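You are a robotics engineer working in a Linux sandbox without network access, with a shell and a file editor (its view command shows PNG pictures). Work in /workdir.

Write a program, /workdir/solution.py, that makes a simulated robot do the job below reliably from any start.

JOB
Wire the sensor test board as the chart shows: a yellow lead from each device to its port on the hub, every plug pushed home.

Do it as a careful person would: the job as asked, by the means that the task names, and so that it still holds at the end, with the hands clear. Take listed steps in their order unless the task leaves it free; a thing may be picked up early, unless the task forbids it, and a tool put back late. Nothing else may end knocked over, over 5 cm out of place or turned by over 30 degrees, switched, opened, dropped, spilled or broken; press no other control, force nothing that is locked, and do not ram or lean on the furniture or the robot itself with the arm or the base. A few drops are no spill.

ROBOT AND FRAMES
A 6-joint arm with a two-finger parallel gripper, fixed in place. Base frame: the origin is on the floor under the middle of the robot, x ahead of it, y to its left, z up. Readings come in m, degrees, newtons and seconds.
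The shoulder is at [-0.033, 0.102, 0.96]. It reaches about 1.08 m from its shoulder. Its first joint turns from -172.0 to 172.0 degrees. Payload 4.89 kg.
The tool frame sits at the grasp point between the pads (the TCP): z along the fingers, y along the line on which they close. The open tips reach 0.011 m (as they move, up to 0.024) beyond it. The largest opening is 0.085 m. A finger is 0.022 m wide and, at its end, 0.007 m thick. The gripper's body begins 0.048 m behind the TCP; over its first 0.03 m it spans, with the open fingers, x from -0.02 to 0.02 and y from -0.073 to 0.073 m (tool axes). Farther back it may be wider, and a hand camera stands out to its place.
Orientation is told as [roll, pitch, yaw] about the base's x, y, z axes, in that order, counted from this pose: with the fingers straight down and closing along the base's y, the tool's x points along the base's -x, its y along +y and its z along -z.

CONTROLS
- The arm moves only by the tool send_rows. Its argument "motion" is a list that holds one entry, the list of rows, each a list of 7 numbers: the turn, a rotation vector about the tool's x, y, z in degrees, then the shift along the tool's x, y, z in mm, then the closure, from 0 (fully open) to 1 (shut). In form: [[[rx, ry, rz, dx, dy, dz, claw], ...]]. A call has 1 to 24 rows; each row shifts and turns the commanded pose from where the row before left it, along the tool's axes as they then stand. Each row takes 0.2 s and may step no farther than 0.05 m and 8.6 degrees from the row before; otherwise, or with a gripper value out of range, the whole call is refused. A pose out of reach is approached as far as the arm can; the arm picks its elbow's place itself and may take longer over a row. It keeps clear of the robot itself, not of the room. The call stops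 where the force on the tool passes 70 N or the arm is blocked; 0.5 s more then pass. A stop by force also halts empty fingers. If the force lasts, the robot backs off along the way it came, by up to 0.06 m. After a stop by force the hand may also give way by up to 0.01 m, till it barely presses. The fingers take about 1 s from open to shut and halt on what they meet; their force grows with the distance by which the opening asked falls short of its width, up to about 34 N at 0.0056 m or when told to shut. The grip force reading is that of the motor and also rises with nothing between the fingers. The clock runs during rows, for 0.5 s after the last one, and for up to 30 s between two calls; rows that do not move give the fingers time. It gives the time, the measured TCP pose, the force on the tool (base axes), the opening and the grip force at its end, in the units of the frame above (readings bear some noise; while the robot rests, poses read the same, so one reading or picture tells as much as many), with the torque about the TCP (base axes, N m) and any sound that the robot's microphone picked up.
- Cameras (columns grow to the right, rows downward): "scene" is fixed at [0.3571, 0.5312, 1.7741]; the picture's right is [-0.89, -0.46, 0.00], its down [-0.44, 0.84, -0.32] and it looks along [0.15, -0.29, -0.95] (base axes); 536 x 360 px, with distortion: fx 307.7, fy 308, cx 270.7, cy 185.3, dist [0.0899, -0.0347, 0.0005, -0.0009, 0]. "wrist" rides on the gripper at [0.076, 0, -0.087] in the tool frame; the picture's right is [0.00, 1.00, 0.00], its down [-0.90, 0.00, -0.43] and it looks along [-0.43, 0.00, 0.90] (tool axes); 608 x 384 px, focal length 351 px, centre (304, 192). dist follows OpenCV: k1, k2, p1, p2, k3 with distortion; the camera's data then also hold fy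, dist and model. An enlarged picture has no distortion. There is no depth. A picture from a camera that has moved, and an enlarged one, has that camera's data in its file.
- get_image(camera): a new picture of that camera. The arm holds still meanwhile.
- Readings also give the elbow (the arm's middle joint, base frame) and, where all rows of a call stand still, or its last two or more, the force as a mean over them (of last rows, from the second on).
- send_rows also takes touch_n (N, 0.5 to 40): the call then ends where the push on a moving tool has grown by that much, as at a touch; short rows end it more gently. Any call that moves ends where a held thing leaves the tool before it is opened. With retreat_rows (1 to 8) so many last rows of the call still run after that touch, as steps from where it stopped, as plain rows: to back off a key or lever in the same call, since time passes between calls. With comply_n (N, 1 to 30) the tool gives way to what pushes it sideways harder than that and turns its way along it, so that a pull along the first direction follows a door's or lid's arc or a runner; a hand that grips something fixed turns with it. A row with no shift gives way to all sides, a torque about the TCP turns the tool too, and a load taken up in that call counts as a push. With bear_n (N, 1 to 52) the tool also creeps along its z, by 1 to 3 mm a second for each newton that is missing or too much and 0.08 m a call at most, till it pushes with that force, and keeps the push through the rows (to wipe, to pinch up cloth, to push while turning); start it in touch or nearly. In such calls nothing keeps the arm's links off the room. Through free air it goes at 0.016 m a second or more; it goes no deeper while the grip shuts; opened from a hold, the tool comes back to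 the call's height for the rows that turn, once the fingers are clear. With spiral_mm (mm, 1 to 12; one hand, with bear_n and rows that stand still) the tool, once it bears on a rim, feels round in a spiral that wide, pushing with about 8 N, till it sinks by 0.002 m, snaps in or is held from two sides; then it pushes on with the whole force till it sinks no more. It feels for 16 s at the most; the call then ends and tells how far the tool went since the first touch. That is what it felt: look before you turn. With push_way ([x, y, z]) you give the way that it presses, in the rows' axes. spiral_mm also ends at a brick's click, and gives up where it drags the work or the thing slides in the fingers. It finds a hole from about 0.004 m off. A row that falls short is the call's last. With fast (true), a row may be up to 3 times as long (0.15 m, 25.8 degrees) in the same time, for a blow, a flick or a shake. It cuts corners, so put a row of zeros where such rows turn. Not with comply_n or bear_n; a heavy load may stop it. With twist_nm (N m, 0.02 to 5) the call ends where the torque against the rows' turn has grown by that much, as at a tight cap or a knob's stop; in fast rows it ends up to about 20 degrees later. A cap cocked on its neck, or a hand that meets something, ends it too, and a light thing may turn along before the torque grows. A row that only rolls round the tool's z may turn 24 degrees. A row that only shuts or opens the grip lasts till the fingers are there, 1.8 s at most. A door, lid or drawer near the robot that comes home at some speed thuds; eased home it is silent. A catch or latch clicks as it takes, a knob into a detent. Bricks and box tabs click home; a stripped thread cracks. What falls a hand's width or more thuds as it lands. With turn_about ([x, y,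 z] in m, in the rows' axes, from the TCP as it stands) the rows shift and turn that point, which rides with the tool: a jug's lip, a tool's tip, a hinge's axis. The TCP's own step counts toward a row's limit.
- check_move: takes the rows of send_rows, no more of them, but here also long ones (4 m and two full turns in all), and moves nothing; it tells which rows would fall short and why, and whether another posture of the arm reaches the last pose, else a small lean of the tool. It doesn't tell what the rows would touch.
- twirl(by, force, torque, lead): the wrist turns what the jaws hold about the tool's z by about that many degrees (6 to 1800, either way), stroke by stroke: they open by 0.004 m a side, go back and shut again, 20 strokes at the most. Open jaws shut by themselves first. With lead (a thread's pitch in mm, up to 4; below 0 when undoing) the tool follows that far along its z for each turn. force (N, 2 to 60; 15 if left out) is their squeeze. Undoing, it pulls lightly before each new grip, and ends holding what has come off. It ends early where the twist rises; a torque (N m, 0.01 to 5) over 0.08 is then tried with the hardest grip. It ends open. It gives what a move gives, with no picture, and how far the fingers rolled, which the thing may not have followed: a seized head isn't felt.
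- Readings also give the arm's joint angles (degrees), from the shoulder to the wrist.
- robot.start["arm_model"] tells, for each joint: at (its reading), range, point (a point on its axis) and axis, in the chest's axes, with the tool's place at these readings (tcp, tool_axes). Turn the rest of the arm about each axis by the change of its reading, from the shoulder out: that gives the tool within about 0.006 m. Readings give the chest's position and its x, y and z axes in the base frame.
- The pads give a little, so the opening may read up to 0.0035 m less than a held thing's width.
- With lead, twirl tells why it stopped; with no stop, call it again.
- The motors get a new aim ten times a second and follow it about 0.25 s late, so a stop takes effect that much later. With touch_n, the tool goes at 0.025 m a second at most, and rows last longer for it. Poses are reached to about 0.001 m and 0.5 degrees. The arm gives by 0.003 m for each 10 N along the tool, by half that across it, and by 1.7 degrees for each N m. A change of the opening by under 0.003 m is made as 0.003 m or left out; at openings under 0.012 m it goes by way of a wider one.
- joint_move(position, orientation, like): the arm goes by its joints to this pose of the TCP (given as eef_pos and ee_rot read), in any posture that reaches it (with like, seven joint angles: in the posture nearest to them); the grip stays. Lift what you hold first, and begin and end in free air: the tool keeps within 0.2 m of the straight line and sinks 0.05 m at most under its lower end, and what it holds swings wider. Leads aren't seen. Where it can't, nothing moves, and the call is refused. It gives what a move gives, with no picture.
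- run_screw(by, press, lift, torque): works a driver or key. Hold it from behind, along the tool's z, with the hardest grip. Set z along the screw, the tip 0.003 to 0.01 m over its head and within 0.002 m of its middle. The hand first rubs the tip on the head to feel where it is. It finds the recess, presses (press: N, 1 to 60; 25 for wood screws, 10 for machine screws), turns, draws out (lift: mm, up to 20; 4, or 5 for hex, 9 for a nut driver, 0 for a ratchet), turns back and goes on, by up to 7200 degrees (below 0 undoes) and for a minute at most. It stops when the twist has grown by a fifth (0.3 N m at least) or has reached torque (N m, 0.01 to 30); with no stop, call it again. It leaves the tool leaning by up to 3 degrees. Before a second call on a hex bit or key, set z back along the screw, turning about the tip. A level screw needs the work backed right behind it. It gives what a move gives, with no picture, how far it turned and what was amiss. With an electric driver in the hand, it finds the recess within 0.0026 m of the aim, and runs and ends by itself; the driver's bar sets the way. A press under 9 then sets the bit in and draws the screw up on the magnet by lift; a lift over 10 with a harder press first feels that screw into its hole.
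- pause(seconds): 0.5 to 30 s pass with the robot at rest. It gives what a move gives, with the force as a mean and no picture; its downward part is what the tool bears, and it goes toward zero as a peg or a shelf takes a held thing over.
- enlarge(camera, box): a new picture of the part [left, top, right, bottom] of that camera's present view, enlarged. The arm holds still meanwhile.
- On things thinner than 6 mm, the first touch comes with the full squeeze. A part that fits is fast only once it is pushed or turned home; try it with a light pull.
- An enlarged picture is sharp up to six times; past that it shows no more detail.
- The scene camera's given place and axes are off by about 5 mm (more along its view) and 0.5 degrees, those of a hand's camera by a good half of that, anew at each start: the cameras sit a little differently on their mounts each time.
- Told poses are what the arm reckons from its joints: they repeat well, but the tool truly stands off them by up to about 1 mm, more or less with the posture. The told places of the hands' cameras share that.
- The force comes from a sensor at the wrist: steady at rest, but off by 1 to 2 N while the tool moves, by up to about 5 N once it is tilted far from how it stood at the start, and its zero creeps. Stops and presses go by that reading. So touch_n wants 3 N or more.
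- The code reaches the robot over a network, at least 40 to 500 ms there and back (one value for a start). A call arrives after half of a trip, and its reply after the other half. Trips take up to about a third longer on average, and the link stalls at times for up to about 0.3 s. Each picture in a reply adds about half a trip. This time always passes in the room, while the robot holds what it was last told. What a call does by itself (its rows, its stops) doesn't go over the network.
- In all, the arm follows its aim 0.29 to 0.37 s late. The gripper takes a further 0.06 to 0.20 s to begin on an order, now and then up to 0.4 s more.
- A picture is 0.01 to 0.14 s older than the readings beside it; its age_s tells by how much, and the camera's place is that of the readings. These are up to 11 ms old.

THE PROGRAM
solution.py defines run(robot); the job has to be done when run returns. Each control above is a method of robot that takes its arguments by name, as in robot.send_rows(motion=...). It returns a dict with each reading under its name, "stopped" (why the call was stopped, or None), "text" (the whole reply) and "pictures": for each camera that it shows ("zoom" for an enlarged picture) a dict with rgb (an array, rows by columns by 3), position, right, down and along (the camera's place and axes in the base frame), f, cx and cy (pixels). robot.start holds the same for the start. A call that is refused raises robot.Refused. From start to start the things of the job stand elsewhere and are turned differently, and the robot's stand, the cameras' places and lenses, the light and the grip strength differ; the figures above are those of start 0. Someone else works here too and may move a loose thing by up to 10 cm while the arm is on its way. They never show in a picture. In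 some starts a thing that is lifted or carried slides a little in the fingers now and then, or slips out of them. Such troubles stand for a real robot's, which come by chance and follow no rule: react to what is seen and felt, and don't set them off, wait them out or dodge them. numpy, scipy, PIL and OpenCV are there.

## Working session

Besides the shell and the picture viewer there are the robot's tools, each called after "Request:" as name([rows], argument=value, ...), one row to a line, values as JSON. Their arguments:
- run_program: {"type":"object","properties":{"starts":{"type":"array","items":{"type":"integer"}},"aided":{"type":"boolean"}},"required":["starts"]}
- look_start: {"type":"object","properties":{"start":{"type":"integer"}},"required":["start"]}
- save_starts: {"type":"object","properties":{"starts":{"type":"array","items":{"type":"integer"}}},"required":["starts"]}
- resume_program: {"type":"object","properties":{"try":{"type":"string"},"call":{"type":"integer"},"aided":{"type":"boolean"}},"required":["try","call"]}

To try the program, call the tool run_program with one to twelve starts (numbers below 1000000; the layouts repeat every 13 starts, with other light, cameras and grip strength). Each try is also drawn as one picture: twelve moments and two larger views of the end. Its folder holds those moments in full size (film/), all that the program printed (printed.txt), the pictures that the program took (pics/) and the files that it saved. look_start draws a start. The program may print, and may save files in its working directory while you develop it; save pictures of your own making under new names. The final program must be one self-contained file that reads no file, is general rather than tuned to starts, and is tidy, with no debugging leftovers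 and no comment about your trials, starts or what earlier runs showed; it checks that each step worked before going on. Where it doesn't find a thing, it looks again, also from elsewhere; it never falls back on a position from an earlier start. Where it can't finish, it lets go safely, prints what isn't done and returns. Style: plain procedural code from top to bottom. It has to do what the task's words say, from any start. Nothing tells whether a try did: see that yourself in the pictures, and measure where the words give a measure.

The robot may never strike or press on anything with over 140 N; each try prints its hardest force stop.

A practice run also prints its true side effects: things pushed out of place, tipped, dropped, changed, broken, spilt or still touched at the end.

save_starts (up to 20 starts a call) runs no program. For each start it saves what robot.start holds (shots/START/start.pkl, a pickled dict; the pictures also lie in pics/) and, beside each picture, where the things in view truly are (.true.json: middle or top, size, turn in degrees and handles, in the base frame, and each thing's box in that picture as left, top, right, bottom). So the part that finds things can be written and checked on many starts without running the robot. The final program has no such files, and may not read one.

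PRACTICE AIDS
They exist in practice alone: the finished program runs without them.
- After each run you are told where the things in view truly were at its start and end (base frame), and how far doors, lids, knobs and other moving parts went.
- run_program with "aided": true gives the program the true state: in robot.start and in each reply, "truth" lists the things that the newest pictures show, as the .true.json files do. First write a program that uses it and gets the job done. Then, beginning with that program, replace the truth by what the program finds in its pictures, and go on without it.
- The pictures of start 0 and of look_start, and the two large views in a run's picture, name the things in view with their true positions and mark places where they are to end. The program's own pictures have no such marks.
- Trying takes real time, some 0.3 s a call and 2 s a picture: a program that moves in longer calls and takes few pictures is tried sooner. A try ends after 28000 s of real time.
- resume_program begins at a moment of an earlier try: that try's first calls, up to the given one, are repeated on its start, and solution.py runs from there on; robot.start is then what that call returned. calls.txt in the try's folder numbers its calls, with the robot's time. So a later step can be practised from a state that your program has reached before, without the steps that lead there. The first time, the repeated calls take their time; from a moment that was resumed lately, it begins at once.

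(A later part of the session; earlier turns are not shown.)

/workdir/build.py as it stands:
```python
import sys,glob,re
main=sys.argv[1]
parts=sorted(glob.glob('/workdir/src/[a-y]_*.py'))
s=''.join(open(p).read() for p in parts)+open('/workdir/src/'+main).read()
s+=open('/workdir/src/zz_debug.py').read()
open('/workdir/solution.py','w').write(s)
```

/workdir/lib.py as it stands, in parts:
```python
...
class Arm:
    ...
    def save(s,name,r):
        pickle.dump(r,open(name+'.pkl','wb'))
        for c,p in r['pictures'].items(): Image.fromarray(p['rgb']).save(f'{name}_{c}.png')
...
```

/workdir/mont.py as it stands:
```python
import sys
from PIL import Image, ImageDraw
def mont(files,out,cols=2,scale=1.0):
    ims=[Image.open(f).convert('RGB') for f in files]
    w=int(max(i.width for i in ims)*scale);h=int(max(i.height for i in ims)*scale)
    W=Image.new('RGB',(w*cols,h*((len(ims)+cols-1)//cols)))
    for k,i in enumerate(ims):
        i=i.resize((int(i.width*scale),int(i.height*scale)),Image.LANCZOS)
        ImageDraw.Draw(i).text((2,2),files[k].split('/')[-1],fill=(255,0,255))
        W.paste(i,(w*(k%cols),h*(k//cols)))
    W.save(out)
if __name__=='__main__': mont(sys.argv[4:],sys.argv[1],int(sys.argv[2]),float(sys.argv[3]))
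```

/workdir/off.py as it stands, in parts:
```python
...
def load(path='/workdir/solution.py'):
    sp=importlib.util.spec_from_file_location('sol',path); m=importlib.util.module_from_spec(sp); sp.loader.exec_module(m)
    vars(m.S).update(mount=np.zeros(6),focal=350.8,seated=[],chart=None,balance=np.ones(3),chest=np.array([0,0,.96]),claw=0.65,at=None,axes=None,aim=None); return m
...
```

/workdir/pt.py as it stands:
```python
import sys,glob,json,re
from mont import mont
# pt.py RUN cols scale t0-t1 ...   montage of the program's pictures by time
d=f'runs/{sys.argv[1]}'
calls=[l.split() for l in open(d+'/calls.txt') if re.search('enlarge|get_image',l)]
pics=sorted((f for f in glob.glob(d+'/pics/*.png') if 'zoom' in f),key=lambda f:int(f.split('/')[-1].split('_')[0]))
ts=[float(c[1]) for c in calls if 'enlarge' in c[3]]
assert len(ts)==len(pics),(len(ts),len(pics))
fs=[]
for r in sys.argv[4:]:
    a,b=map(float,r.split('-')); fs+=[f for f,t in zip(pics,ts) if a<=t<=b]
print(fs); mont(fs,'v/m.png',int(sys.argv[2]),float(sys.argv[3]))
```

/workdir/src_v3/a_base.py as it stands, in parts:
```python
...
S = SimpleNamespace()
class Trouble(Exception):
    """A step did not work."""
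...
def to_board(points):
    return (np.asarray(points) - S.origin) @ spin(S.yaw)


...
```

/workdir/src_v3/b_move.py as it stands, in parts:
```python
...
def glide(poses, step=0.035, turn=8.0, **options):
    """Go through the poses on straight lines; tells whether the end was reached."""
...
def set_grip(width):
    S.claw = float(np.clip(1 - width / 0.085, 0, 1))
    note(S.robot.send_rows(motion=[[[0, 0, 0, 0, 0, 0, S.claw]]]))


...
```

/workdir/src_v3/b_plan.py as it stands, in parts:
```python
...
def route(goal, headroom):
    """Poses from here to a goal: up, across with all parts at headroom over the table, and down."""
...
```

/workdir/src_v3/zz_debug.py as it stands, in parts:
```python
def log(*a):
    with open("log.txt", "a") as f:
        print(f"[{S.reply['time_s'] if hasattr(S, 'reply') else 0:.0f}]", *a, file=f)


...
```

Request:
resume_program(try="runs/026_start100", call=508, aided=true)

```text
start 100: the program ran to its end; ended at 1019 s after 44 calls; force stops 0; side effects: none; picture: runs/027_start100/film.png
truly, at the start (base frame, m): yellow lead middle [0.456, 0.632, 0.743]; yellow plug middle [0.475, 0.532, 0.747], turned 29.0 degrees; yellow plug middle [0.512, 0.547, 0.747], turned -167.0 degrees; yellow lead middle [0.619, 0.64, 0.744]; yellow plug middle [0.565, 0.553, 0.747], turned 23.0 degrees; yellow plug middle [0.603, 0.54, 0.747], turned -113.0 degrees; yellow lead middle [0.656, 0.612, 0.744]; yellow plug middle [0.646, 0.51, 0.747], turned -175.0 degrees; yellow plug middle [0.686, 0.515, 0.747], turned -175.0 degrees; yellow lead middle [0.734, 0.661, 0.743]; yellow plug middle [0.738, 0.559, 0.747], turned 20.0 degrees; yellow plug middle [0.777, 0.568, 0.747], turned -175.0 degrees; yellow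 lead middle [0.481, -0.106, 0.743]; yellow plug middle [0.434, -0.016, 0.747], turned 25.0 degrees; yellow plug middle [0.472, -0.004, 0.747], turned 72.0 degrees; yellow lead middle [0.538, -0.083, 0.743]
truly, at the end (base frame, m): yellow lead middle [0.645, 0.279, 0.836]; yellow plug middle [0.645, 0.215, 0.792], turned -113.0 degrees; yellow plug middle [0.577, 0.326, 0.792], turned -82.0 degrees; yellow lead middle [0.63, 0.296, 0.841]; yellow plug middle [0.577, 0.238, 0.792], turned -56.0 degrees; yellow plug middle [0.645, 0.395, 0.792], turned 173.0 degrees; yellow lead middle [0.621, 0.32, 0.821]; yellow plug middle [0.533, 0.326, 0.792], turned -112.0 degrees; yellow plug middle [0.645, 0.305, 0.792], turned 171.0 degrees; yellow lead middle [0.734, 0.661, 0.743]; yellow plug middle [0.738, 0.559, 0.747], turned 20.0 degrees; yellow plug middle [0.777, 0.568, 0.747], turned -175.0 degrees; yellow lead middle [0.612, 0.189, 0.819]; yellow plug middle [0.645, 0.125, 0.792], turned 179.0 degrees; yellow plug middle [0.533, 0.237, 0.792], turned -77.0 degrees; yellow lead middle [0.556, 0.192, 0.826]
```

```bash
cd /workdir && cut -c1-170 runs/027_start100/log.txt | grep -v tethered; python3 pt.py 027_start100 3 0.6 955-1019
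```

```text
[952] side 1.0 [(19, 29, 0.89), (22, 29, 0.89), (6, 16, 0.78)]
[963] found [(19, 29, -3, -76, 0, 0.88), (6, 16, -3, 94, 29, 0.81)]
[969] found [(6, 16, -3, 95, 28, 0.94)]
[969] NOTE drag 0.07200000000000001 0.005 0 [-0.035 -0.003  0.   ]
[978] NOTE cord 0.0032
[990] found [(2, 16, -3, 117, 26, 0.94)]
[990] grip slant 35 [-68.  29.  -5.] [ 0.024  0.158 -0.027] [-0.41  0.8  -0.44]
[995] recheck (0.95, array([-0.1, -0.2,  0.1]))
[997] recheck (0.94, array([-0., -0.,  0.]))
[1000] closed 0.014 26.0 [1.3, 0.8, 1.5]
[1001] insert NEST A 0.18 [-90. -35.   0.]
[1005] hold [ 1. -1.  0.] [-0.91  0.51  0.54]
[1007] hole 0.88 [-0.8  0.   0. ]
[1011] touch 0 [-0.2  0.6  4.7] 
[1013] pushed [ 0.1  0.7 -0.1] snap
[1018] SEATED 12Traceback (most recent call last):
  File "/workdir/pt.py", line 8, in <module>
    assert len(ts)==len(pics),(len(ts),len(pics))
           ^^^^^^^^^^^^^^^^^^
AssertionError: (173, 15)
```

```bash
cd /workdir && cat src/z_main.py > src/z_drop.py && cat >> src/z_drop.py <<'E'
import os, inspect as _insp
_PLANS = [{("BELT", 1): 0.6, ("NEST B", 3): 1.0, ("CLAMP", 3): 0.6},
          {("GATE", 2): 1.0, ("READY", 4): 0.6, ("AIR", 3): 1.0},
          {("NEST B", 2): 1.0, ("NEST A", 4): 0.7, ("AIR", 1): 0.5},
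          {("BELT", 3): 0.7, ("CLAMP", 2): 1.0, ("NEST A", 3): 1.0}]
_travel, _connect, _count = travel, connect, {}


def connect(device, port):
    S.device = device
    return _connect(device, port)


def travel(at, axes, headroom=0.15):
    if S.held and _insp.stack()[1].function in ("lay_out", "plug_in"):
        plan = _PLANS[int(abs(S.origin[0] * 1e5)) % 4] if not os.getcwd().split("start")[-1].isdigit() else _PLANS[(int(os.getcwd().split("start")[-1]) - 1) % 4]
        n = _count[S.device] = _count.get(S.device, 0) + 1
        if (S.device, n) in plan:
            poses = route((at, axes), headroom)
            glide(poses[:max(1, int(round(len(poses) * plan[S.device, n])))], step=0.03)
            set_grip(0.03)
            set_grip(0)
            log("NOTE FORCED DROP", n, np.round(to_board(S.at), 2), os.getcwd()[-8:])
            raise Trouble("the plug slipped out of the fingers")
    return _travel(at, axes, headroom)
E
python3 build.py z_drop.py && python3 -c "import off; off.load()"
```

```text
(no output)
```

Request:
run_program(starts=[13,14,15,16], aided=true)

```text
start 13: the program ran to its end; ended at 4222 s after 1817 calls; force stops 0; side effects: none; picture: runs/028_start13/film.png
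truly, at the start (base frame, m): yellow lead middle [0.498, 0.583, 0.743]; yellow plug middle [0.48, 0.483, 0.747], turned 8.0 degrees; yellow plug middle [0.52, 0.483, 0.747], turned 172.0 degrees; yellow lead middle [0.587, 0.556, 0.743]; yellow plug middle [0.556, 0.459, 0.747], turned 0.0 degrees; yellow plug middle [0.596, 0.454, 0.747], turned 165.0 degrees; yellow lead middle [0.689, 0.566, 0.743]; yellow plug middle [0.644, 0.475, 0.747], turned -9.0 degrees; yellow plug middle [0.682, 0.465, 0.747], turned 156.0 degrees; yellow lead middle [0.813, 0.547, 0.743]; yellow plug middle [0.767, 0.456, 0.747], turned -9.0 degrees; yellow plug middle [0.805, 0.446, 0.747], turned 155.0 degrees; yellow lead middle [0.517, -0.128, 0.743]; yellow plug middle [0.517, -0.026, 0.747], turned -3.0 degrees; yellow plug middle [0.556, -0.033, 0.747], turned 155.0 degrees; yellow lead middle [0.604, -0.138, 0.743]
truly, at the end (base frame, m): yellow lead middle [0.565, 0.293, 0.815]; yellow plug middle [0.645, 0.255, 0.792], turned -173.0 degrees; yellow plug middle [0.533, 0.276, 0.792], turned -14.0 degrees; yellow lead middle [0.505, 0.28, 0.798]; yellow plug middle [0.533, 0.231, 0.793], turned 82.0 degrees; yellow plug middle [0.466, 0.319, 0.793], turned 141.0 degrees; yellow lead middle [0.612, 0.247, 0.844]; yellow plug middle [0.577, 0.276, 0.792], turned -74.0 degrees; yellow plug middle [0.645, 0.165, 0.792], turned -42.0 degrees; yellow lead middle [0.601, 0.279, 0.819]; yellow plug middle [0.577, 0.188, 0.792], turned 172.0 degrees; yellow plug middle [0.645, 0.345, 0.792], turned -87.0 degrees; yellow lead middle [0.499, 0.131, 0.815]; yellow plug middle [0.533, 0.144, 0.792], turned -80.0 degrees; yellow plug middle [0.465, 0.21, 0.793], turned -80.0 degrees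; yellow lead middle [0.554, 0.098, 0.821]
solution.py:1304: RuntimeWarning: invalid value encountered in cast
  log("check", S.seated, np.round(np.array(shares, float) * 9).astype(int).tolist())

start 14: the program ran to its end; ended at 5111 s after 2406 calls; force stops 0; side effects: none; picture: runs/028_start14/film.png
truly, at the start (base frame, m): yellow lead middle [0.573, 0.546, 0.743]; yellow plug middle [0.592, 0.446, 0.747], turned 29.0 degrees; yellow plug middle [0.629, 0.461, 0.747], turned -167.0 degrees; yellow lead middle [0.684, 0.577, 0.743]; yellow plug middle [0.709, 0.479, 0.747], turned 32.0 degrees; yellow plug middle [0.745, 0.496, 0.747], turned -163.0 degrees; yellow lead middle [0.915, 0.49, 0.743]; yellow plug middle [0.914, 0.388, 0.747], turned 17.0 degrees; yellow plug middle [0.953, 0.396, 0.747], turned -178.0 degrees; yellow lead middle [0.812, 0.545, 0.743]; yellow plug middle [0.786, 0.447, 0.747], turned 3.0 degrees; yellow plug middle [0.826, 0.444, 0.747], turned 167.0 degrees; yellow lead middle [0.575, -0.136, 0.743]; yellow plug middle [0.606, -0.039, 0.747], turned -20.0 degrees; yellow plug middle [0.641, -0.058, 0.747], turned 138.0 degrees; yellow lead middle [0.78, -0.168, 0.745]
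truly, at the end (base frame, m): yellow lead middle [0.749, 0.301, 0.805]; yellow plug middle [0.795, 0.255, 0.792], turned -74.0 degrees; yellow plug middle [0.683, 0.276, 0.792], turned -109.0 degrees; yellow lead middle [0.791, 0.24, 0.826]; yellow plug middle [0.727, 0.275, 0.792], turned -77.0 degrees; yellow plug middle [0.795, 0.165, 0.792], turned -21.0 degrees; yellow lead middle [0.667, 0.302, 0.803]; yellow plug middle [0.615, 0.32, 0.792], turned 49.0 degrees; yellow plug middle [0.683, 0.232, 0.792], turned -117.0 degrees; yellow lead middle [0.76, 0.102, 0.811]; yellow plug middle [0.734, 0.09, 0.758], turned 57.0 degrees; yellow plug middle [0.759, 0.212, 0.769], turned 125.0 degrees; yellow lead middle [0.771, 0.156, 0.831]; yellow plug middle [0.795, 0.075, 0.792], turned 104.0 degrees; yellow plug middle [0.683, 0.188, 0.792], turned -77.0 degrees; yellow lead middle [0.688, 0.198, 0.802]
Not done: the lead of NEST A

start 15: the program ran to its end; ended at 3945 s after 1719 calls; force stops 0; side effects: none; picture: runs/028_start15/film.png
truly, at the start (base frame, m): yellow lead middle [0.496, 0.655, 0.743]; yellow plug middle [0.494, 0.554, 0.747], turned 17.0 degrees; yellow plug middle [0.533, 0.561, 0.747], turned -179.0 degrees; yellow lead middle [0.611, 0.664, 0.743]; yellow plug middle [0.599, 0.563, 0.747], turned 11.0 degrees; yellow plug middle [0.639, 0.567, 0.747], turned 176.0 degrees; yellow lead middle [0.678, 0.658, 0.743]; yellow plug middle [0.68, 0.556, 0.747], turned 19.0 degrees; yellow plug middle [0.719, 0.565, 0.747], turned -177.0 degrees; yellow lead middle [0.771, 0.649, 0.743]; yellow plug middle [0.754, 0.549, 0.747], turned 8.0 degrees; yellow plug middle [0.794, 0.55, 0.747], turned 173.0 degrees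; yellow lead middle [0.494, -0.042, 0.743]; yellow plug middle [0.525, 0.055, 0.747], turned -21.0 degrees; yellow plug middle [0.561, 0.036, 0.747], turned 137.0 degrees; yellow lead middle [0.639, -0.025, 0.743]
truly, at the end (base frame, m): yellow lead middle [0.566, 0.269, 0.82]; yellow plug middle [0.515, 0.2, 0.792], turned -34.0 degrees; yellow plug middle [0.627, 0.332, 0.792], turned -119.0 degrees; yellow lead middle [0.676, 0.345, 0.809]; yellow plug middle [0.695, 0.356, 0.793], turned 139.0 degrees; yellow plug middle [0.583, 0.376, 0.792], turned 13.0 degrees; yellow lead middle [0.635, 0.341, 0.82]; yellow plug middle [0.627, 0.376, 0.792], turned -8.0 degrees; yellow plug middle [0.695, 0.265, 0.792], turned 9.0 degrees; yellow lead middle [0.511, 0.355, 0.814]; yellow plug middle [0.583, 0.332, 0.792], turned -56.0 degrees; yellow plug middle [0.515, 0.421, 0.792], turned 169.0 degrees; yellow lead middle [0.53, 0.231, 0.804]; yellow plug middle [0.515, 0.31, 0.792], turned 3.0 degrees; yellow plug middle [0.583, 0.245, 0.793], turned -70.0 degrees; yellow lead middle [0.608, 0.204, 0.811]
solution.py:1304: RuntimeWarning: invalid value encountered in cast
  log("check", S.seated, np.round(np.array(shares, float) * 9).astype(int).tolist())

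start 16: the program ran to its end; ended at 1434 s after 658 calls; force stops 0; side effects: none; picture: runs/028_start16/film.png
truly, at the start (base frame, m): yellow lead middle [0.513, 0.546, 0.743]; yellow plug middle [0.545, 0.45, 0.747], turned 36.0 degrees; yellow plug middle [0.58, 0.469, 0.747], turned -160.0 degrees; yellow lead middle [0.653, 0.593, 0.743]; yellow plug middle [0.657, 0.491, 0.747], turned 20.0 degrees; yellow plug middle [0.696, 0.5, 0.747], turned -176.0 degrees; yellow lead middle [0.76, 0.541, 0.743]; yellow plug middle [0.743, 0.44, 0.747], turned 8.0 degrees; yellow plug middle [0.783, 0.441, 0.747], turned 173.0 degrees; yellow lead middle [0.877, 0.563, 0.743]; yellow plug middle [0.88, 0.461, 0.747], turned 20.0 degrees; yellow plug middle [0.919, 0.47, 0.747], turned -176.0 degrees; yellow lead middle [0.649, -0.154, 0.743]; yellow plug middle [0.624, -0.055, 0.747], turned 12.0 degrees; yellow plug middle [0.664, -0.053, 0.747], turned 169.0 degrees; yellow lead middle [0.709, -0.16, 0.743]
truly, at the end (base frame, m): yellow lead middle [0.7, 0.306, 0.811]; yellow plug middle [0.745, 0.255, 0.792], turned -72.0 degrees; yellow plug middle [0.633, 0.277, 0.793], turned -110.0 degrees; yellow lead middle [0.74, 0.252, 0.815]; yellow plug middle [0.677, 0.277, 0.792], turned -82.0 degrees; yellow plug middle [0.745, 0.165, 0.792], turned -68.0 degrees; yellow lead middle [0.704, 0.274, 0.811]; yellow plug middle [0.745, 0.345, 0.792], turned -13.0 degrees; yellow plug middle [0.677, 0.188, 0.792], turned -25.0 degrees; yellow lead middle [0.577, 0.263, 0.801]; yellow plug middle [0.633, 0.233, 0.793], turned -126.0 degrees; yellow plug middle [0.565, 0.32, 0.792], turned 155.0 degrees; yellow lead middle [0.614,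 0.134, 0.808]; yellow plug middle [0.633, 0.143, 0.792], turned -80.0 degrees; yellow plug middle [0.565, 0.211, 0.792], turned -102.0 degrees; yellow lead middle [0.656, 0.1, 0.815]
```

```bash
cd /workdir; python3 sm.py 028 | sed -E 's/[0-9]+:NOTE probe [-0-9.]+ \[[^]]*\]/p/g; s/[0-9]+:STOPPED +e? ?\[[^]]*\]/s/g; s/[0-9]+:NOTE swept [-0-9. ]+/sw /g; s/[0-9]+:route unfit[^g>T]*//g; s/FORCED DROP/DROP/g; s/TROUBLE the plug slipped out of the fingers//g;s/PUT DOWN [0-9.]+ \[[^]]*\] \[[^]]*\]/PD/g' > v/s28.txt; awk '/^028_start14/{exit}1' v/s28.txt | cut -c1-420
```

```text
028_start13 board [0.555 0.21  0.778] 0 {'BE 
 42 BELT: g35(-4,26 h-88 d0) 80:HEARD thud 82:NOTE DROP 1 [0.   0.27 0.33] _start13 82: 
 89 BELT: g25(2,32 h176 d22) >1 g35(-8,29 h132 d0) >BELT 
 248 GATE: g35(-4,-22 h78 d0) >8 g35(-7,-32 h-91 d0) >GATE 
 396 NEST B: g35(0,23 h-97 d0) >5 g45(-7,31 h94 d0) >NEST B 528:NOTE DROP 3 [0.11 0.04 0.11] _start13 528: 
 534 NEST B: 568:TROUBLE the lead's free plug was not found 
 575 NEST B: s s s s s s s s s s 650:TROUBLE the lead is caught pop s 667:HEARD thud 
 680 NEST B: g25(-1,24 h87 d28) s s s pop >5 788:hold [-6. -1. 10.] [-0.57  0.59 -0.03] p p p p p 810:TROUBLE the plug cannot be brought to its socket as it is he s 
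 841 NEST B: g40(1,19 h-23 d-10) >5 p p p p p >5 s sw g35(0,27 h106 d0) >NEST B 
 1036 BELT: g45(8,25 h-105 d0) >1 g40(-4,31 h95 d0) >BELT 
 1171 READY: g35(6,-23 h75 d0) >READY >7 g35(0,-28 h-75 d0) >READY 
 1339 CLAMP: g35(15,-26 h74 d0) >CLAMP >2 1434:NOTE DROP 3 [-0.03 -0.05  0.11] _start13 1434: 
 1440 CLAMP: g35(8,-27 h-45 d0) >CLAMP >2 1601:TROUBLE the lead's free plug was not found 
 1610 CLAMP: >2 g25(9,-20 h-20 d11) >CLAMP p p p p p >CLAMP s sw p p 
 1785 NEST A: g90(21,23 h-105 d0) 1812:PD g45(8,22 h-108 d0) >NEST A >3 g45(4,22 h59 d6) >NEST A 
 1981 AIR: g90(-2,4 h118 d3) 2054:PD pop 2073:HEARD thud g30(-2,22 h-177 d0) >AIR 2133:hold [-0.5  0.  20. ] [-0.91  0.65  0.43] 2143:pushed [-0.3 -0.3  2.4] NOSNAP 2147:NOTE caught [-6.5  8.3] 2158:SHOULDER snap 0.0571 >6 g35(-10,32 h69 d0) >AIR 
 2263 NEST A: s s s s s s s s 2369:TROUBLE the lead is caught 
 2382 NEST A: g40(-7,23 h158 d0) s s s s s s s s 2526:TROUBLE the lead is caught 
 2539 NEST A: g35(2,22 h-34 d0) pop >NEST A >3 g45(-9,26 h100 d0) >NEST A 
 2742 AIR: s >6 2808:hold [ 9.5  2.  -4. ] [-0.31  0.61  0.08] 2818:pushed [ 0.2 -0.9 -0.4] NOSNAP 2822:NOTE caught [0.3 1.7] >6 s sw :pushed [-0.3 -0.  -4.2] NOSNAP 2853:NOTE caught [-0.4  1.3] >6 s sw :pushed [ 0.1 -0.6 -2.5] NOSNAP 2883:NOTE caught [-1.3  0.7] >6 2893:hold [-0.5  0.   0. ] [-0.06  0.59  0.13] sw :pushed [ 0.6 -0.8 -2.5] NOSNAP 2918:NOTE caught [0.8 0.8] >6 2926:hold [ 1.  0. -4.] [-0.18  0.68 -0.0
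 3109 AIR: g35(-16,14 h-173 d9) >AIR >6 3264:TROUBLE the lead's free plug was not found 
 3272 AIR: 3293:pulled s s s s s pop s s s 3334:TROUBLE the lead is caught pop s 
 3376 AIR: g35(-2,13 h-27 d-8) 3448:HEARD thud >AIR >6 g30(-10,16 h-178 d2) 3540:TROUBLE the plug is no longer where it was seen 
 3547 AIR: >6 g105(-10,17 h131 d2) 3665:PD s g35(-12,26 h132 d0) 3689:TROUBLE the plug is no longer where it was seen 
 3695 AIR: g35(-11,27 h122 d0) >AIR 3737:hold [ 5.3  1.  12. ] [-1.04  0.82  0.52] p p p 
 3761 NEST A: s s s s s s pop s >3 g25(3,20 h153 d55) >NEST A 
 3973 AIR: >6 4027:hold [4.8 0.  0. ] [-0.48  0.67 -0.  ] 4073:TROUBLE the lead's free plug was not found 
 4081 AIR: >6 4131:hold [8.3 1.  0. ] [-0.42  0.73  0.09] g40(-5,20 h168 d6) closed 0.014 26.8 [-1.3, -3.2, 12.8] >AIR 
 4221 SEATED 14 grip 26.8
```

```bash
cd /workdir && awk '/^028_start14/{f=1} f' v/s28.txt | sed -E 's/ _start1[0-9] [0-9]+://; s/[0-9]+:hold \[[^]]*\] \[[^]]*\]/h/g; s/[0-9]+:NOTE caught \[[^]]*\]/c/g; s/[0-9]*:pushed \[[^]]*\] NOSNAP/NS/g; s/TROUBLE the (plug is |lead.s )?/T:/g' | cut -c1-260
```

```text
028_start14 board [0.706 0.211 0.778] 0 {'BE 
 37 BELT: g35(1,26 h-63 d0) >1 g35(-3,31 h94 d0) >BELT 
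 151 GATE: g35(2,-28 h109 d0) >8 194:NOTE DROP 2 [-0.03 -0.05  0.11] 
 199 GATE: g35(0,-31 h-56 d0) >8 327:T:free plug was not found 
 333 GATE: >8 h 428:T:free plug was not found 
 435 GATE: >8 g25(6,-27 h-153 d28) >GATE 
 553 NEST B: g30(-7,24 h-60 d0) >5 g30(-3,31 h107 d0) >NEST B 682:STOPPED out of reach [-0.5, 0.0, -2.1] 
 682 READY: g30(-6,-26 h61 d0) >READY >7 g45(0,-24 h-100 d0) >READY 811:HEARD thud 812:NOTE DROP 4 [ 0.06 -0.18  0.11] 
 817 READY: g40(6,-25 h-61 d0) >READY 
 870 CLAMP: g35(15,-24 h61 d0) >CLAMP >2 NS c 976:SHOULDER  0.0579 >2 s sw p p p NS c 1022:SHOULDER  0.0572 >2 s sw NS c >2 s sw NS >2 s sw NS c 1114:SHOULDER snap 0.0552 g105(3,-17 h-107 d10) 1156:PD s g35(-7,-20 h-121 d14) >CLAMP 
 1200 NEST A: g90(8,22 h-93 d0) 1225:PD g45(-8,26 h-97 d0) >NEST A >3 g40(1,20 h64 d5) >NEST A 
 1373 AIR: g105(21,16 h-79 d0) 1400:PD g35(8,25 h-67 d0) >AIR NS c 1485:SHOULDER  0.0575 >AIR 1496:HEARD thud 1498:NOTE DROP 3 [-0.09  0.11  0.12] 
 1503 AIR: g35(0,31 h45 d0) >AIR >6 1642:T:free plug was not found 
 1648 AIR: 1668:STOPPED the held thing left the tool; the commanded pose is  s s s s s s s s s 1715:T:lead is caught pop s 
 1741 AIR: g40(1,-17 h-13 d2) >AIR NS c 1839:SHOULDER snap 0.0538 >6 g30(-13,24 h177 d6) >AIR 
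 1915 NEST A: 2069:TROUBLE no loose lead was found 
 2073 NEST A: 2225:TROUBLE no loose lead was found 
 2230 NEST A: 2386:TROUBLE no loose lead was found 
 2391 NEST A: 2550:TROUBLE no loose lead was found 
 2555 NEST A: 2711:TROUBLE no loose lead was found 
 2716 NEST A: 2874:TROUBLE no loose lead was found 
 2878 NEST A: 3032:TROUBLE no loose lead was found 
 3037 NEST A: 3188:TROUBLE no loose lead was found 
 3192 NEST A: 3343:TROUBLE no loose lead was found 
 3348 NEST A: 3502:TROUBLE no loose lead was found 
 3507 NEST A: 3662:TROUBLE no loose lead was found 
 3667 NEST A: 3822:TROUBLE no loose lead was found 
 3827 NEST A: 3980:TROUBLE no loose lead was found 
 3985 NEST A: 4142:TROUBLE no loose lead was found 
 4146 NEST A: 4301:TROUBLE no loose lead was found 
 4306 NEST A: 4460:TROUBLE no loose lead was found 
 4465 NEST A: 4620:TROUBLE no loose lead was found 
 4625 NEST A: 4786:TROUBLE no loose lead was found 
 4790 NEST A: 4949:TROUBLE no loose lead was found 
 4954 NEST A: 5105:TROUBLE no loose lead was found 
 5110 SEATED 12 grip 29.9
028_start15 board [0.606 0.311 0.779] 0 {'BE 
 40 BELT: g35(-7,24 h-79 d0) >1 g35(-9,29 h135 d0) >BELT 
 162 GATE: g35(-4,-26 h61 d0) >8 g35(-11,-30 h-132 d0) >GATE 
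 281 NEST B: g45(0,24 h-85 d0) >5 325:HEARD thud 327:NOTE DROP 2 [-0.02  0.05  0.11] 
 333 NEST B: g35(-10,28 h59 d0) >5 468:T:free plug was not found 
 476 NEST B: s s s s s s s s s s 549:T:lead is caught pop 
 579 NEST B: g30(1,19 h-26 d0) 621:T:no longer where it was seen 
 627 NEST B: g30(2,19 h-21 d0) >5 g40(-6,21 h95 d15) >NEST B 
 808 BELT: g45(8,23 h-77 d0) >1 p p p p p >1 s sw g45(2,27 h64 d9) >BELT 
 988 READY: g35(0,-22 h96 d0) >READY >7 g45(-2,-29 h-74 d0) >READY 
 1150 CLAMP: g30(16,-24 h98 d0) >CLAMP >2 g25(-1,-24 h-88 d28) >CLAMP 
 1313 NEST A: g90(-6,24 h-156 d0) 1338:PD g90(2,23 h-135 d0) 1371:PD g90(0,24 h-117 d0) 1405:PD g35(-7,22 h-81 d0) s s s s 1499:HEARD thud s 1499: 1505:STOPPED out of reach [3.0, 1.0, -1.0] 
 1505 NEST A: g40(4,12 h47 d39) s s s s s s s s 1663:T:lead is caught 1675:STOPPED out of reach [2.0, 0.7, -0.3] 
 1675 NEST A: 1677:STOPPED out of reach [1.7, 0.5, 0.2] g25(0,20 h19 d30) s s s s s s s s 1814:T:lead is caught s 
 1826 NEST A: g25(0,20 h-3 d25) s s s pop >NEST A >3 g45(3,22 h77 d7) 2007:T:no longer where it was seen 
 2030 NEST A: 2041:T:fingers did not get down to the seated plug pop 
 2063 NEST A: 2107:HEARD thud, thud 2109:NOTE DROP 4 [-0.01  0.15  0.4 ] 2115:STOPPED out of reach [-0.4, 0.8, 0.7] 
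 2115 NEST A: g25(2,20 h-10 d6) >NEST A p p p p p >NEST A s sw p p >3 g25(3,-17 h-51 d54) >NEST A pop 
 2350 NEST B: >5 h g30(-3,20 h-180 d13) closed 0.0139 36.9 [2.5, -2.0, 7.9] >NEST B NS >NEST B s sw 
 2513 CLAMP: >2 g25(1,-21 h-57 d23) >CLAMP 
 2640 NEST A: 2649:T:fingers did not get down to the seated plug 
 2655 NEST A: s s s s s s s s s 2737:T:lead is caught pop s 
 2780 NEST A: 2876:NOTE drag 0.048 0.01 0 [ 0.034  0.01  -0.   ] 2890:NOTE cord 0.0 2904:NOTE drag 0.048 0.01 0 [ 0.034  0.01  -0.   ] 2918:NOTE cord 0.0032 g25(3,-3 h93 d6) s s s s s s s s 3041:T:lead is caught s 
 3053 NEST A: g35(7,-20 h64 d0) s s pop >NEST A >3 g35(-4,21 h168 d0) closed 0.0145 36.8 [1.9, -2.7, 10.1] >NEST A 
 3288 CLAMP: g45(0,-20 h180 d6) s >CLAMP p p p p p >CLAMP s sw p p p p p >CLAMP s sw NS c 3454:SHOULDER  0.0577 >CLAMP h s sw >2 NS c >2 s sw NS c 3557:SHOULDER  0.0573 >2 s sw g25(-5,-17 h-27 d26) >CLAMP 
 3656 AIR: g90(15,22 h-88 d0) 3682:PD g40(8,21 h-71 d0) 3743:HEARD thud, thud, thud 3745:NOTE DROP 1 [-0.06  0.22  0.41] 3750:STOPPED out of reach [-0.7, 1.0, 0.1] 
 3750 AIR: g25(-6,24 h-41 d18) >AIR >6 g45(-8,25 h80 d0) >AIR 
 3944 SEATED 14 grip 36.8
028_start16 board [0.654 0.21  0.778] 0 {'BE 
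 40 BELT: g35(1,27 h-76 d0) >1 g40(4,32 h68 d0) >BELT 152:NOTE DROP 3 [0.07 0.05 0.11] 
 158 BELT: g25(17,12 h53 d42) >BELT 
 234 GATE: g35(-3,-25 h93 d0) >8 g35(-1,-33 h-81 d0) >GATE 
 378 NEST B: g30(-7,25 h-55 d0) >5 g35(-3,30 h109 d0) >NEST B 
 521 READY: g30(5,-25 h83 d0) >READY >7 g35(4,-26 h-53 d0) >READY 
 682 CLAMP: g35(12,-28 h87 d0) >CLAMP 754:HEARD thud 756:NOTE DROP 2 [-0.11 -0.11  0.11] 
 762 CLAMP: g45(0,-27 h-112 d0) >CLAMP >2 g45(-4,-21 h-124 d1) >CLAMP 
 937 NEST A: g45(9,22 h-88 d0) >NEST A >3 1030:NOTE DROP 3 [ 0.02 -0.02  0.12] 
 1036 NEST A: g40(3,20 h56 d6) >NEST A >3 g25(-4,20 h-166 d28) >NEST A 
 1221 AIR: g105(23,24 h-76 d0) 1252:PD g35(8,25 h-72 d0) >AIR >6 g45(4,26 h60 d0) >AIR 
 1433 SEATED 14 grip 40.7
```

```bash
cd /workdir && python3 - <<'E'
import glob,re
from mont import mont
fs=[]
for r in (13,14,15,16):
    d=f'runs/028_start{r}'
    ts=[int(l[1:l.index(']')]) for l in open(d+'/log.txt') if 'FORCED' in l]
    allp=sorted(glob.glob(d+'/s*.png'))
    for t in ts:
        c=[f for f in allp if t<=int(f.split('/')[-1][1:5])]
        fs.append(c[0])
print(fs)
mont(fs,'v/m.png',3,0.8)
E
```

```text
['runs/028_start13/s0082_trouble.png', 'runs/028_start13/s0528_trouble.png', 'runs/028_start13/s1434_trouble.png', 'runs/028_start14/s0194_trouble.png', 'runs/028_start14/s0812_trouble.png', 'runs/028_start14/s1498_trouble.png', 'runs/028_start15/s0327_trouble.png', 'runs/028_start15/s2109_trouble.png', 'runs/028_start15/s3745_trouble.png', 'runs/028_start16/s0152_trouble.png', 'runs/028_start16/s0756_trouble.png', 'runs/028_start16/s1030_trouble.png']
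```

View /workdir/v/m.png

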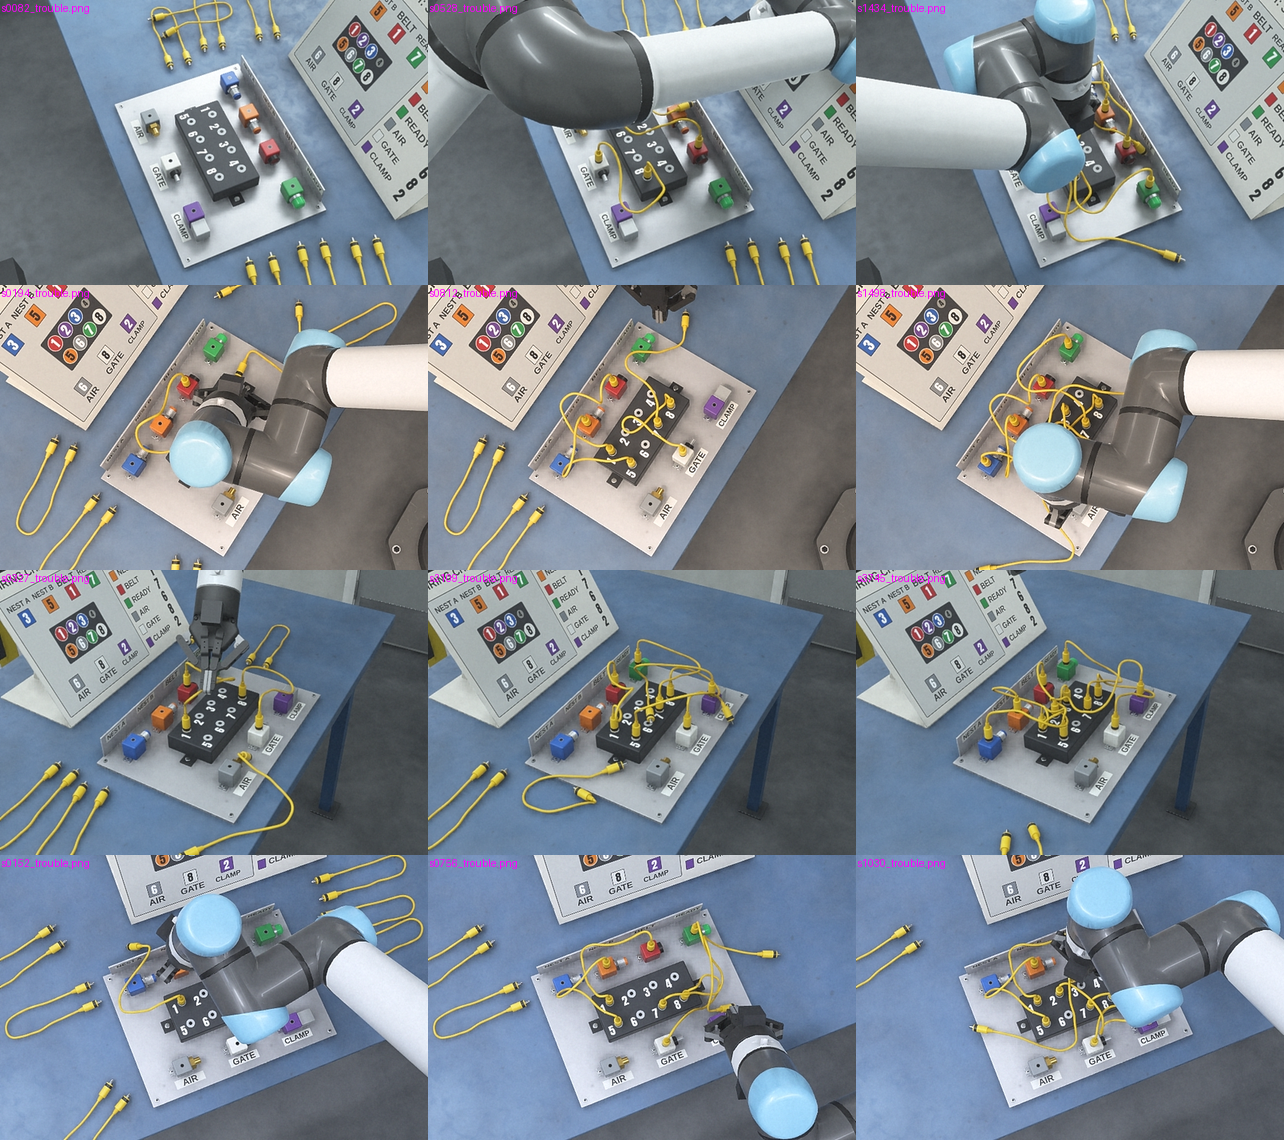

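```bash
cd /workdir && show(){ awk -F'[][]' -v a=$2 -v b=$3 '$2>=a && $2<=b' runs/028_start$1/log.txt | grep -E "side|found|landing|TROUBLE|tethered|grip slant" | uniq | cut -c1-200; echo; }; show 14 199 428; show 13 534 568; show 13 1440 1601; show 15 333 468; show 14 1503 1642; show 14 1915 2069
```

```text
[208] found [(0, -31, -3, -57, 0, 0.89), (-9, -24, -3, 61, 0, 0.89), (-6, -26, -3, 62, 0, 0.88), (18, -26, -3, 61, 0, 0.83), (15, -24, -3, 61, 0, 0.82)]
[217] found [(0, -31, -3, -57, 0, 0.96)]
[226] side -1.0 [(0, -31, 0.9), (-9, -24, 0.89), (-6, -26, 0.89), (15, -24, 0.88), (18, -26, 0.88)]
[226] landing [ 0.055 -0.304 -0.031]
[226] grip slant 35 [123.  55.  -0.] [ 0.004 -0.313 -0.031] [ 0.55 -0.84 -0.  ]
[298] side -1.0 [(-6, -26, 0.89), (-9, -24, 0.89), (15, -24, 0.88), (18, -26, 0.88), (0, -26, 0.74)]
[309] found [(-6, -26, -3, 61, 0, 0.89), (-9, -24, -3, 61, 0, 0.88), (18, -26, -3, 61, 0, 0.87), (15, -24, -3, 61, 0, 0.87), (1, -26, -3, -178, 26, 0.82)]
[309] tethered [  1. -26.  -3.] True False
[318] found [(15, -24, -3, 61, 0, 0.9), (18, -26, -3, 61, 0, 0.9), (-6, -26, -3, 62, 0, 0.88), (1, -26, -3, -180, 25, 0.77)]
[318] tethered [  1. -26.  -3.] True False
[327] found [(-9, -24, -3, 62, 0, 0.89), (-6, -26, -3, 62, 0, 0.89), (1, -26, -3, -178, 30, 0.88)]
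[327] tethered [  1. -26.  -3.] True False
[327] TROUBLE the lead's free plug was not found
[333] landing [-0.048 -0.315 -0.031]
[399] side -1.0 [(-9, -24, 0.89), (-6, -26, 0.89), (15, -24, 0.89), (18, -26, 0.88), (-5, -25, 0.65)]
[410] found [(-9, -24, -3, 62, 0, 0.88), (-6, -26, -3, 62, 0, 0.87), (15, -24, -3, 60, 0, 0.82), (-5, -26, -3, 170, 27, 0.82)]
[410] tethered [ -5. -26.  -3.] True False
[420] found [(15, -24, -3, 61, 0, 0.9), (-6, -26, -3, 62, 0, 0.9), (18, -26, -3, 61, 0, 0.9), (-4, -25, -2, 165, 14, 0.61)]
[420] tethered [ -4. -25.  -2.] True False
[428] found [(-9, -24, -3, 61, 0, 0.89), (-6, -25, -3, 62, 0, 0.87), (-4, -26, -3, 170, 32, 0.86)]
[428] tethered [ -4. -26.  -3.] True False
[428] TROUBLE the lead's free plug was not found

[541] side 1.0 [(8, 25, 0.94), (12, 24, 0.93), (21, 23, 0.93), (25, 22, 0.92)]
[553] found [(8, 25, -3, -105, 0, 0.9), (12, 24, -3, -105, 0, 0.89)]
[560] found [(8, 25, -3, -106, 0, 0.92), (12, 24, -3, -105, 0, 0.92), (21, 23, -3, -105, 0, 0.91), (25, 22, -3, -105, 0, 0.91)]
[568] found []
[568] TROUBLE the lead's free plug was not found

[1450] found [(8, -27, -3, -45, 0, 0.92)]
[1458] found [(8, -27, -3, -45, 0, 0.93)]
[1468] side -1.0 [(8, -27, 0.91)]
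[1468] landing [-0.038 -0.221 -0.031]
[1468] grip slant 35 [128.  55.  -9.] [ 0.085 -0.268 -0.031] [ 0.71 -0.71 -0.  ]
[1572] side -1.0 []
[1583] found []
[1592] found [(-2, -15, -3, -54, 2, 0.84)]
[1592] tethered [ -2. -15.  -3.] False False
[1601] found [(-2, -15, -3, -53, 2, 0.74)]
[1601] tethered [ -2. -15.  -3.] False False
[1601] TROUBLE the lead's free plug was not found

[344] found [(-10, 28, -3, 60, 0, 0.92), (8, 23, -3, -76, 0, 0.91), (12, 24, -3, -76, 0, 0.9)]
[351] found [(-10, 28, -3, 60, 0, 0.95)]
[360] side 1.0 [(-10, 28, 0.93), (15, 22, 0.93), (19, 23, 0.93), (12, 24, 0.93), (8, 23, 0.92)]
[360] landing [-0.048  0.315 -0.031]
[360] grip slant 35 [-120.   55.    0.] [-0.102  0.285 -0.031] [ 0.5   0.86 -0.  ]
[440] side 1.0 [(12, 24, 0.93), (15, 22, 0.93), (19, 23, 0.93), (8, 23, 0.92), (-7, 24, 0.92)]
[451] found [(12, 24, -3, -76, 0, 0.91), (15, 22, -3, -86, 0, 0.9), (-7, 24, -3, -154, 0, 0.89), (8, 23, -3, -76, 0, 0.83)]
[451] tethered [-7. 24. -3.] True False
[460] found [(15, 22, -3, -88, 0, 0.93), (12, 24, -3, -77, 0, 0.93), (19, 23, -3, -88, 0, 0.93), (8, 23, -3, -77, 0, 0.92), (-7, 24, -3, -156, 0, 0.88)]
[460] tethered [-7. 24. -3.] True False
[468] found [(8, 23, -3, -74, 5, 0.92), (-7, 24, -3, -155, 0, 0.87)]
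[468] tethered [-7. 24. -3.] True False
[468] TROUBLE the lead's free plug was not found

[1509] found [(0, 31, -3, 45, 0, 0.83)]
[1516] found [(0, 31, -3, 45, 0, 0.9)]
[1525] side 1.0 [(0, 31, 0.82)]
[1525] landing [-0.082  0.265 -0.031]
[1525] grip slant 35 [-128.   55.    9.] [ 0.004  0.31  -0.031] [ 0.7   0.71 -0.  ]
[1619] side 1.0 [(-11, 21, 0.88)]
[1629] found [(-11, 21, -3, -143, 0, 0.85)]
[1629] tethered [-11.  21.  -3.] True False
[1636] found [(-11, 21, -3, -143, 0, 0.81)]
[1636] tethered [-11.  21.  -3.] True False
[1642] found [(-11, 21, -3, -143, 0, 0.85)]
[1642] tethered [-11.  21.  -3.] True False
[1642] TROUBLE the lead's free plug was not found

[1922] side 1.0 []
[1922] landing [-0.004  0.227 -0.031]
[1930] side -1.0 []
[1936] found []
[1950] found [(1, 3, -1, 145, 33, 0.64)]
[1964] found [(5, 1, -2, 109, 68, 0.69)]
[1975] found [(2, -12, -2, 166, 21, 0.74)]
[1990] found [(2, -12, -3, 166, 24, 0.63)]
[1998] found [(2, -12, -3, 166, 24, 0.79)]
[2018] found []
[2023] found []
[2033] found []
[2038] found []
[2048] found []
[2053] found []
[2064] found []
[2069] found []
[2069] TROUBLE no loose lead was found
```

```bash
cd /workdir && python3 - <<'E'
import glob,re
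from mont import mont
from PIL import Image
fs=[]
for r,t in ((13,568),(13,650),(13,2369),(15,468),(15,549),(15,1663),(14,1642),(14,1715),(15,1499)):
    d=f'runs/028_start{r}'
    allp=sorted(glob.glob(d+'/s*trouble.png'))
    c=[f for f in allp if t<=int(f.split('/')[-1][1:5])]
    im=Image.open(c[0]); w,h=im.size
    o=f'v/c{r}_{t}.png'; im.crop((int(w*.15),0,int(w*.85),int(h*.85))).save(o); fs.append(o)
mont(fs,'v/m.png',3,1.15)
E
awk -F'[][]' '$2>=575 && $2<=680' runs/028_start13/log.txt | sed -E 's/stopped in row ([0-9]+):.*\[/r\1 [/' | cut -c1-100 | tr '\n' ';'
```

```text
[575] ===== NEST B;[575] landing [-0.048  0.315 -0.031];[590] regrip 0.0133 [-1.1, 0.6, 2.5];[593] HEARD pop;[593] pulled pop ;[595] STOPPED r5 [0.0, 1.1, 0.0];[601] STOPPED r19 [1.5, -0.3, -3.2];[605] STOPPED r8 [1.4, -2.3, -2.4];[607] STOPPED r5 [3.6, 0.1, -2.7];[614] STOPPED r7 [1.7, 1.1, -3.0];[622] STOPPED r11 [0.8, 1.3, -3.7];[628] STOPPED r13 [1.7, 0.2, -2.0];[629] STOPPED r5 [2.8, 0.0, -4.6];[637] STOPPED r10 [0.2, 1.2, -2.4];[645] STOPPED r8 [1.0, -1.3, -3.1];[650] TROUBLE the lead is caught;[655] HEARD pop;[657] STOPPED r6 [0.9, -4.3, 0.6];[667] HEARD thud;[680] check [1, 'BELT', 8, 'GATE'] [[0, 9, 9, 9], [0, 9, 7, 9], [0, 9, 9, 9]];[680] ===== NEST B;
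```

View /workdir/v/m.png

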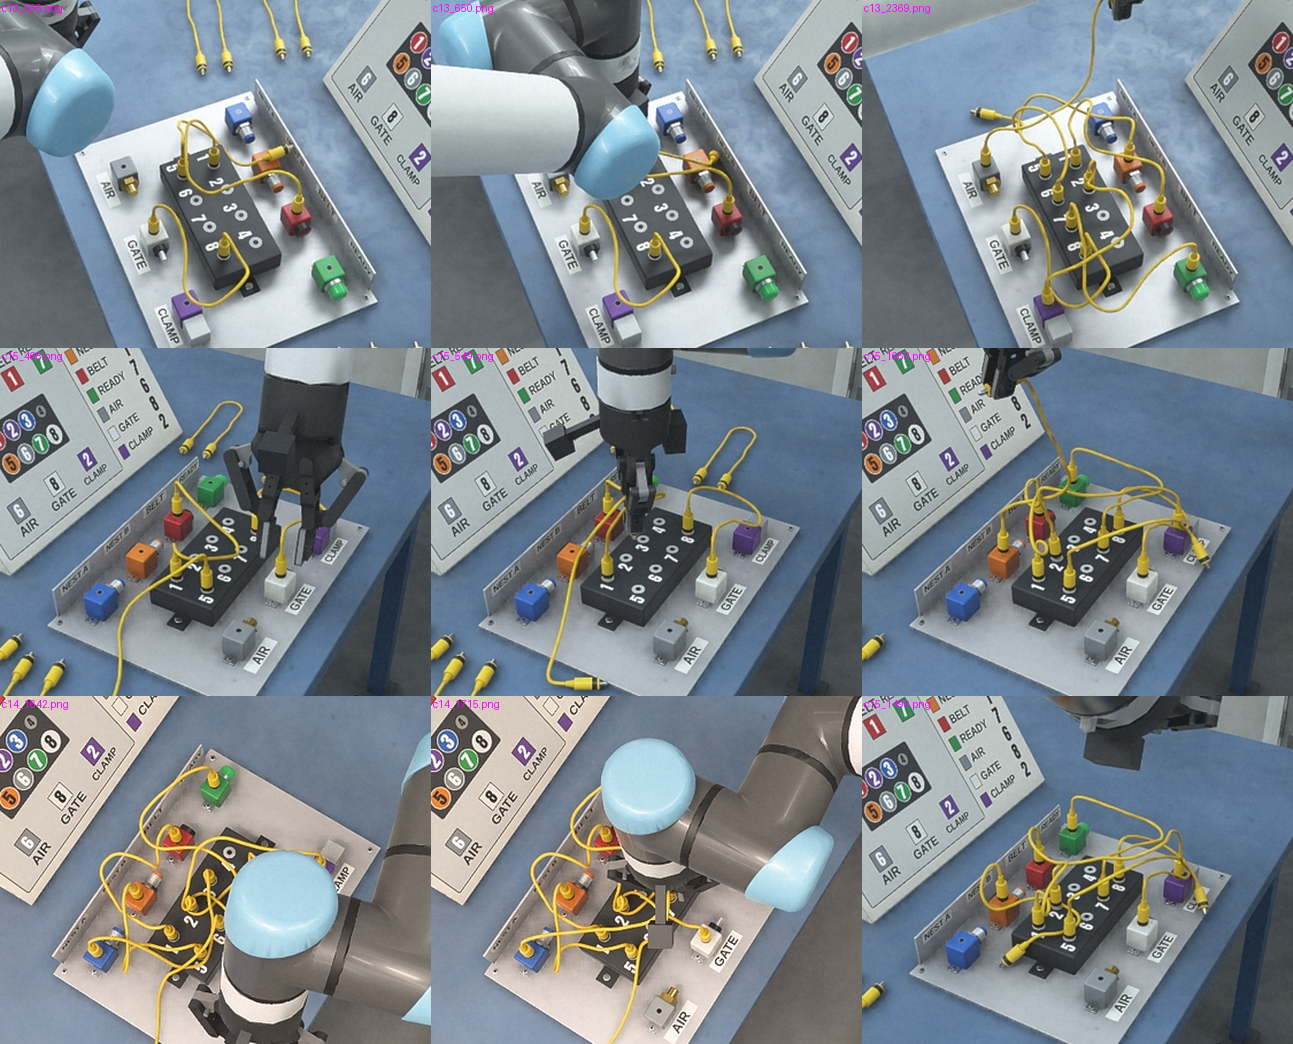

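```bash
cd /workdir && awk -F'[][]' '$2>=1981 && $2<=2090' runs/028_start13/log.txt | cut -c1-170; echo; awk -F'[][]' '$2>=1313 && $2<=1500' runs/028_start15/log.txt | grep -v recheck | sed -E 's/stopped in row ([0-9]+):.*\[/r\1 [/'| cut -c1-150; python3 pt.py 028_start13 3 0.7 1985-2040
```

```text
[1981] ===== AIR
[1989] drift [-0.1  3.1 -0.7]
[1989] side 1.0 []
[1989] landing [-0.014  0.272 -0.031]
[1998] drift [-1.8 -0.1 -1.9]
[1998] side -1.0 []
[2006] found []
[2022] found [(-2, 4, 1, 119, 0, 0.66)]
[2037] found [(-2, 4, 1, 118, 3, 0.75)]
[2037] grip slant 90 [-62.  -3.   0.] [-0.024  0.038  0.007] [-0.47  0.88 -0.06]
[2046] recheck (0.76, array([-0.5,  0.5, -0. ]))
[2048] recheck (0.74, array([ 0.1, -0.2,  0. ]))
[2052] closed 0.0137 26.6 [-0.4, 0.9, 0.6]
[2054] PUT DOWN 3.72 [-0.07   0.22  -0.031] [-0. -1.  0.]
[2059] HEARD pop
[2073] HEARD thud
[2076] found [(-2, 22, -3, -178, 0, 0.91)]
[2076] grip slant 30 [ -6.  60. -10.] [-0.016  0.217 -0.031] [-1.   -0.04 -0.  ]
[2082] recheck (0.92, array([ 0.3, -1.2,  0. ]))
[2084] recheck (0.92, array([ 0.3, -2.2,  0. ]))
[2088] closed 0.014 26.2 [-1.9, 2.3, 2.9]

[1313] ===== NEST A
[1318] drift [ 0.8 -3.2  5.4]
[1318] side 1.0 [(15, 22, 0.93), (19, 23, 0.93), (-6, 24, 0.92)]
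[1318] landing [-0.038  0.221 -0.031]
[1326] found [(-6, 24, -3, -157, 0, 0.93)]
[1326] grip slant 90 [23.  0.  0.] [-0.063  0.24  -0.031] [-0.92 -0.4  -0.  ]
[1336] closed 0.0136 37.0 [-0.7, 0.7, 1.4]
[1338] PUT DOWN 3.28 [ 0.08   0.22  -0.031] [ 0.77 -0.64  0.  ]
[1357] found [(2, 23, -3, -135, 1, 0.93)]
[1357] grip slant 90 [45. -1.  0.] [ 0.017  0.231 -0.03 ] [-0.71 -0.71 -0.01]
[1369] closed 0.0139 36.5 [-0.2, -0.4, 0.8]
[1371] PUT DOWN 2.99 [ 0.03   0.26  -0.031] [ 0.77 -0.64  0.  ]
[1392] found [(0, 24, -3, -117, 0, 0.95)]
[1392] grip slant 90 [63.  0.  0.] [ 0.004  0.24  -0.031] [-0.46 -0.89 -0.  ]
[1403] closed 0.0136 36.5 [0.1, -0.3, 0.6]
[1405] PUT DOWN 2.86 [-0.07   0.22  -0.031] [ 0.42 -0.91  0.  ]
[1422] found [(-7, 22, -3, -81, 0, 0.96)]
[1422] grip slant 35 [99. 55.  0.] [-0.073  0.216 -0.031] [ 0.15 -0.99 -0.  ]
[1432] closed 0.0139 37.2 [2.8, 1.1, 0.1]
[1456] STOPPED r22 [3.5, 0.4, -3.2]
[1469] STOPPED r8 [5.1, 0.1, -5.1]
[1477] STOPPED r8 [4.9, -0.6, -4.5]
[1487] STOPPED r17 [4.3, 0.5, -4.3]
[1499] HEARD thud
[1499] STOPPED r4 [3.0, 1.0, -0.4]
[1499] TROUBLE the plug slipped out of the fingers
['runs/028_start13/pics/945_zoom.png', 'runs/028_start13/pics/946_zoom.png', 'runs/028_start13/pics/949_zoom.png', 'runs/028_start13/pics/950_zoom.png', 'runs/028_start13/pics/952_zoom.png', 'runs/028_start13/pics/955_zoom.png', 'runs/028_start13/pics/957_zoom.png', 'runs/028_start13/pics/959_zoom.png', 'runs/028_start13/pics/961_zoom.png', 'runs/028_start13/pics/963_zoom.png']
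```

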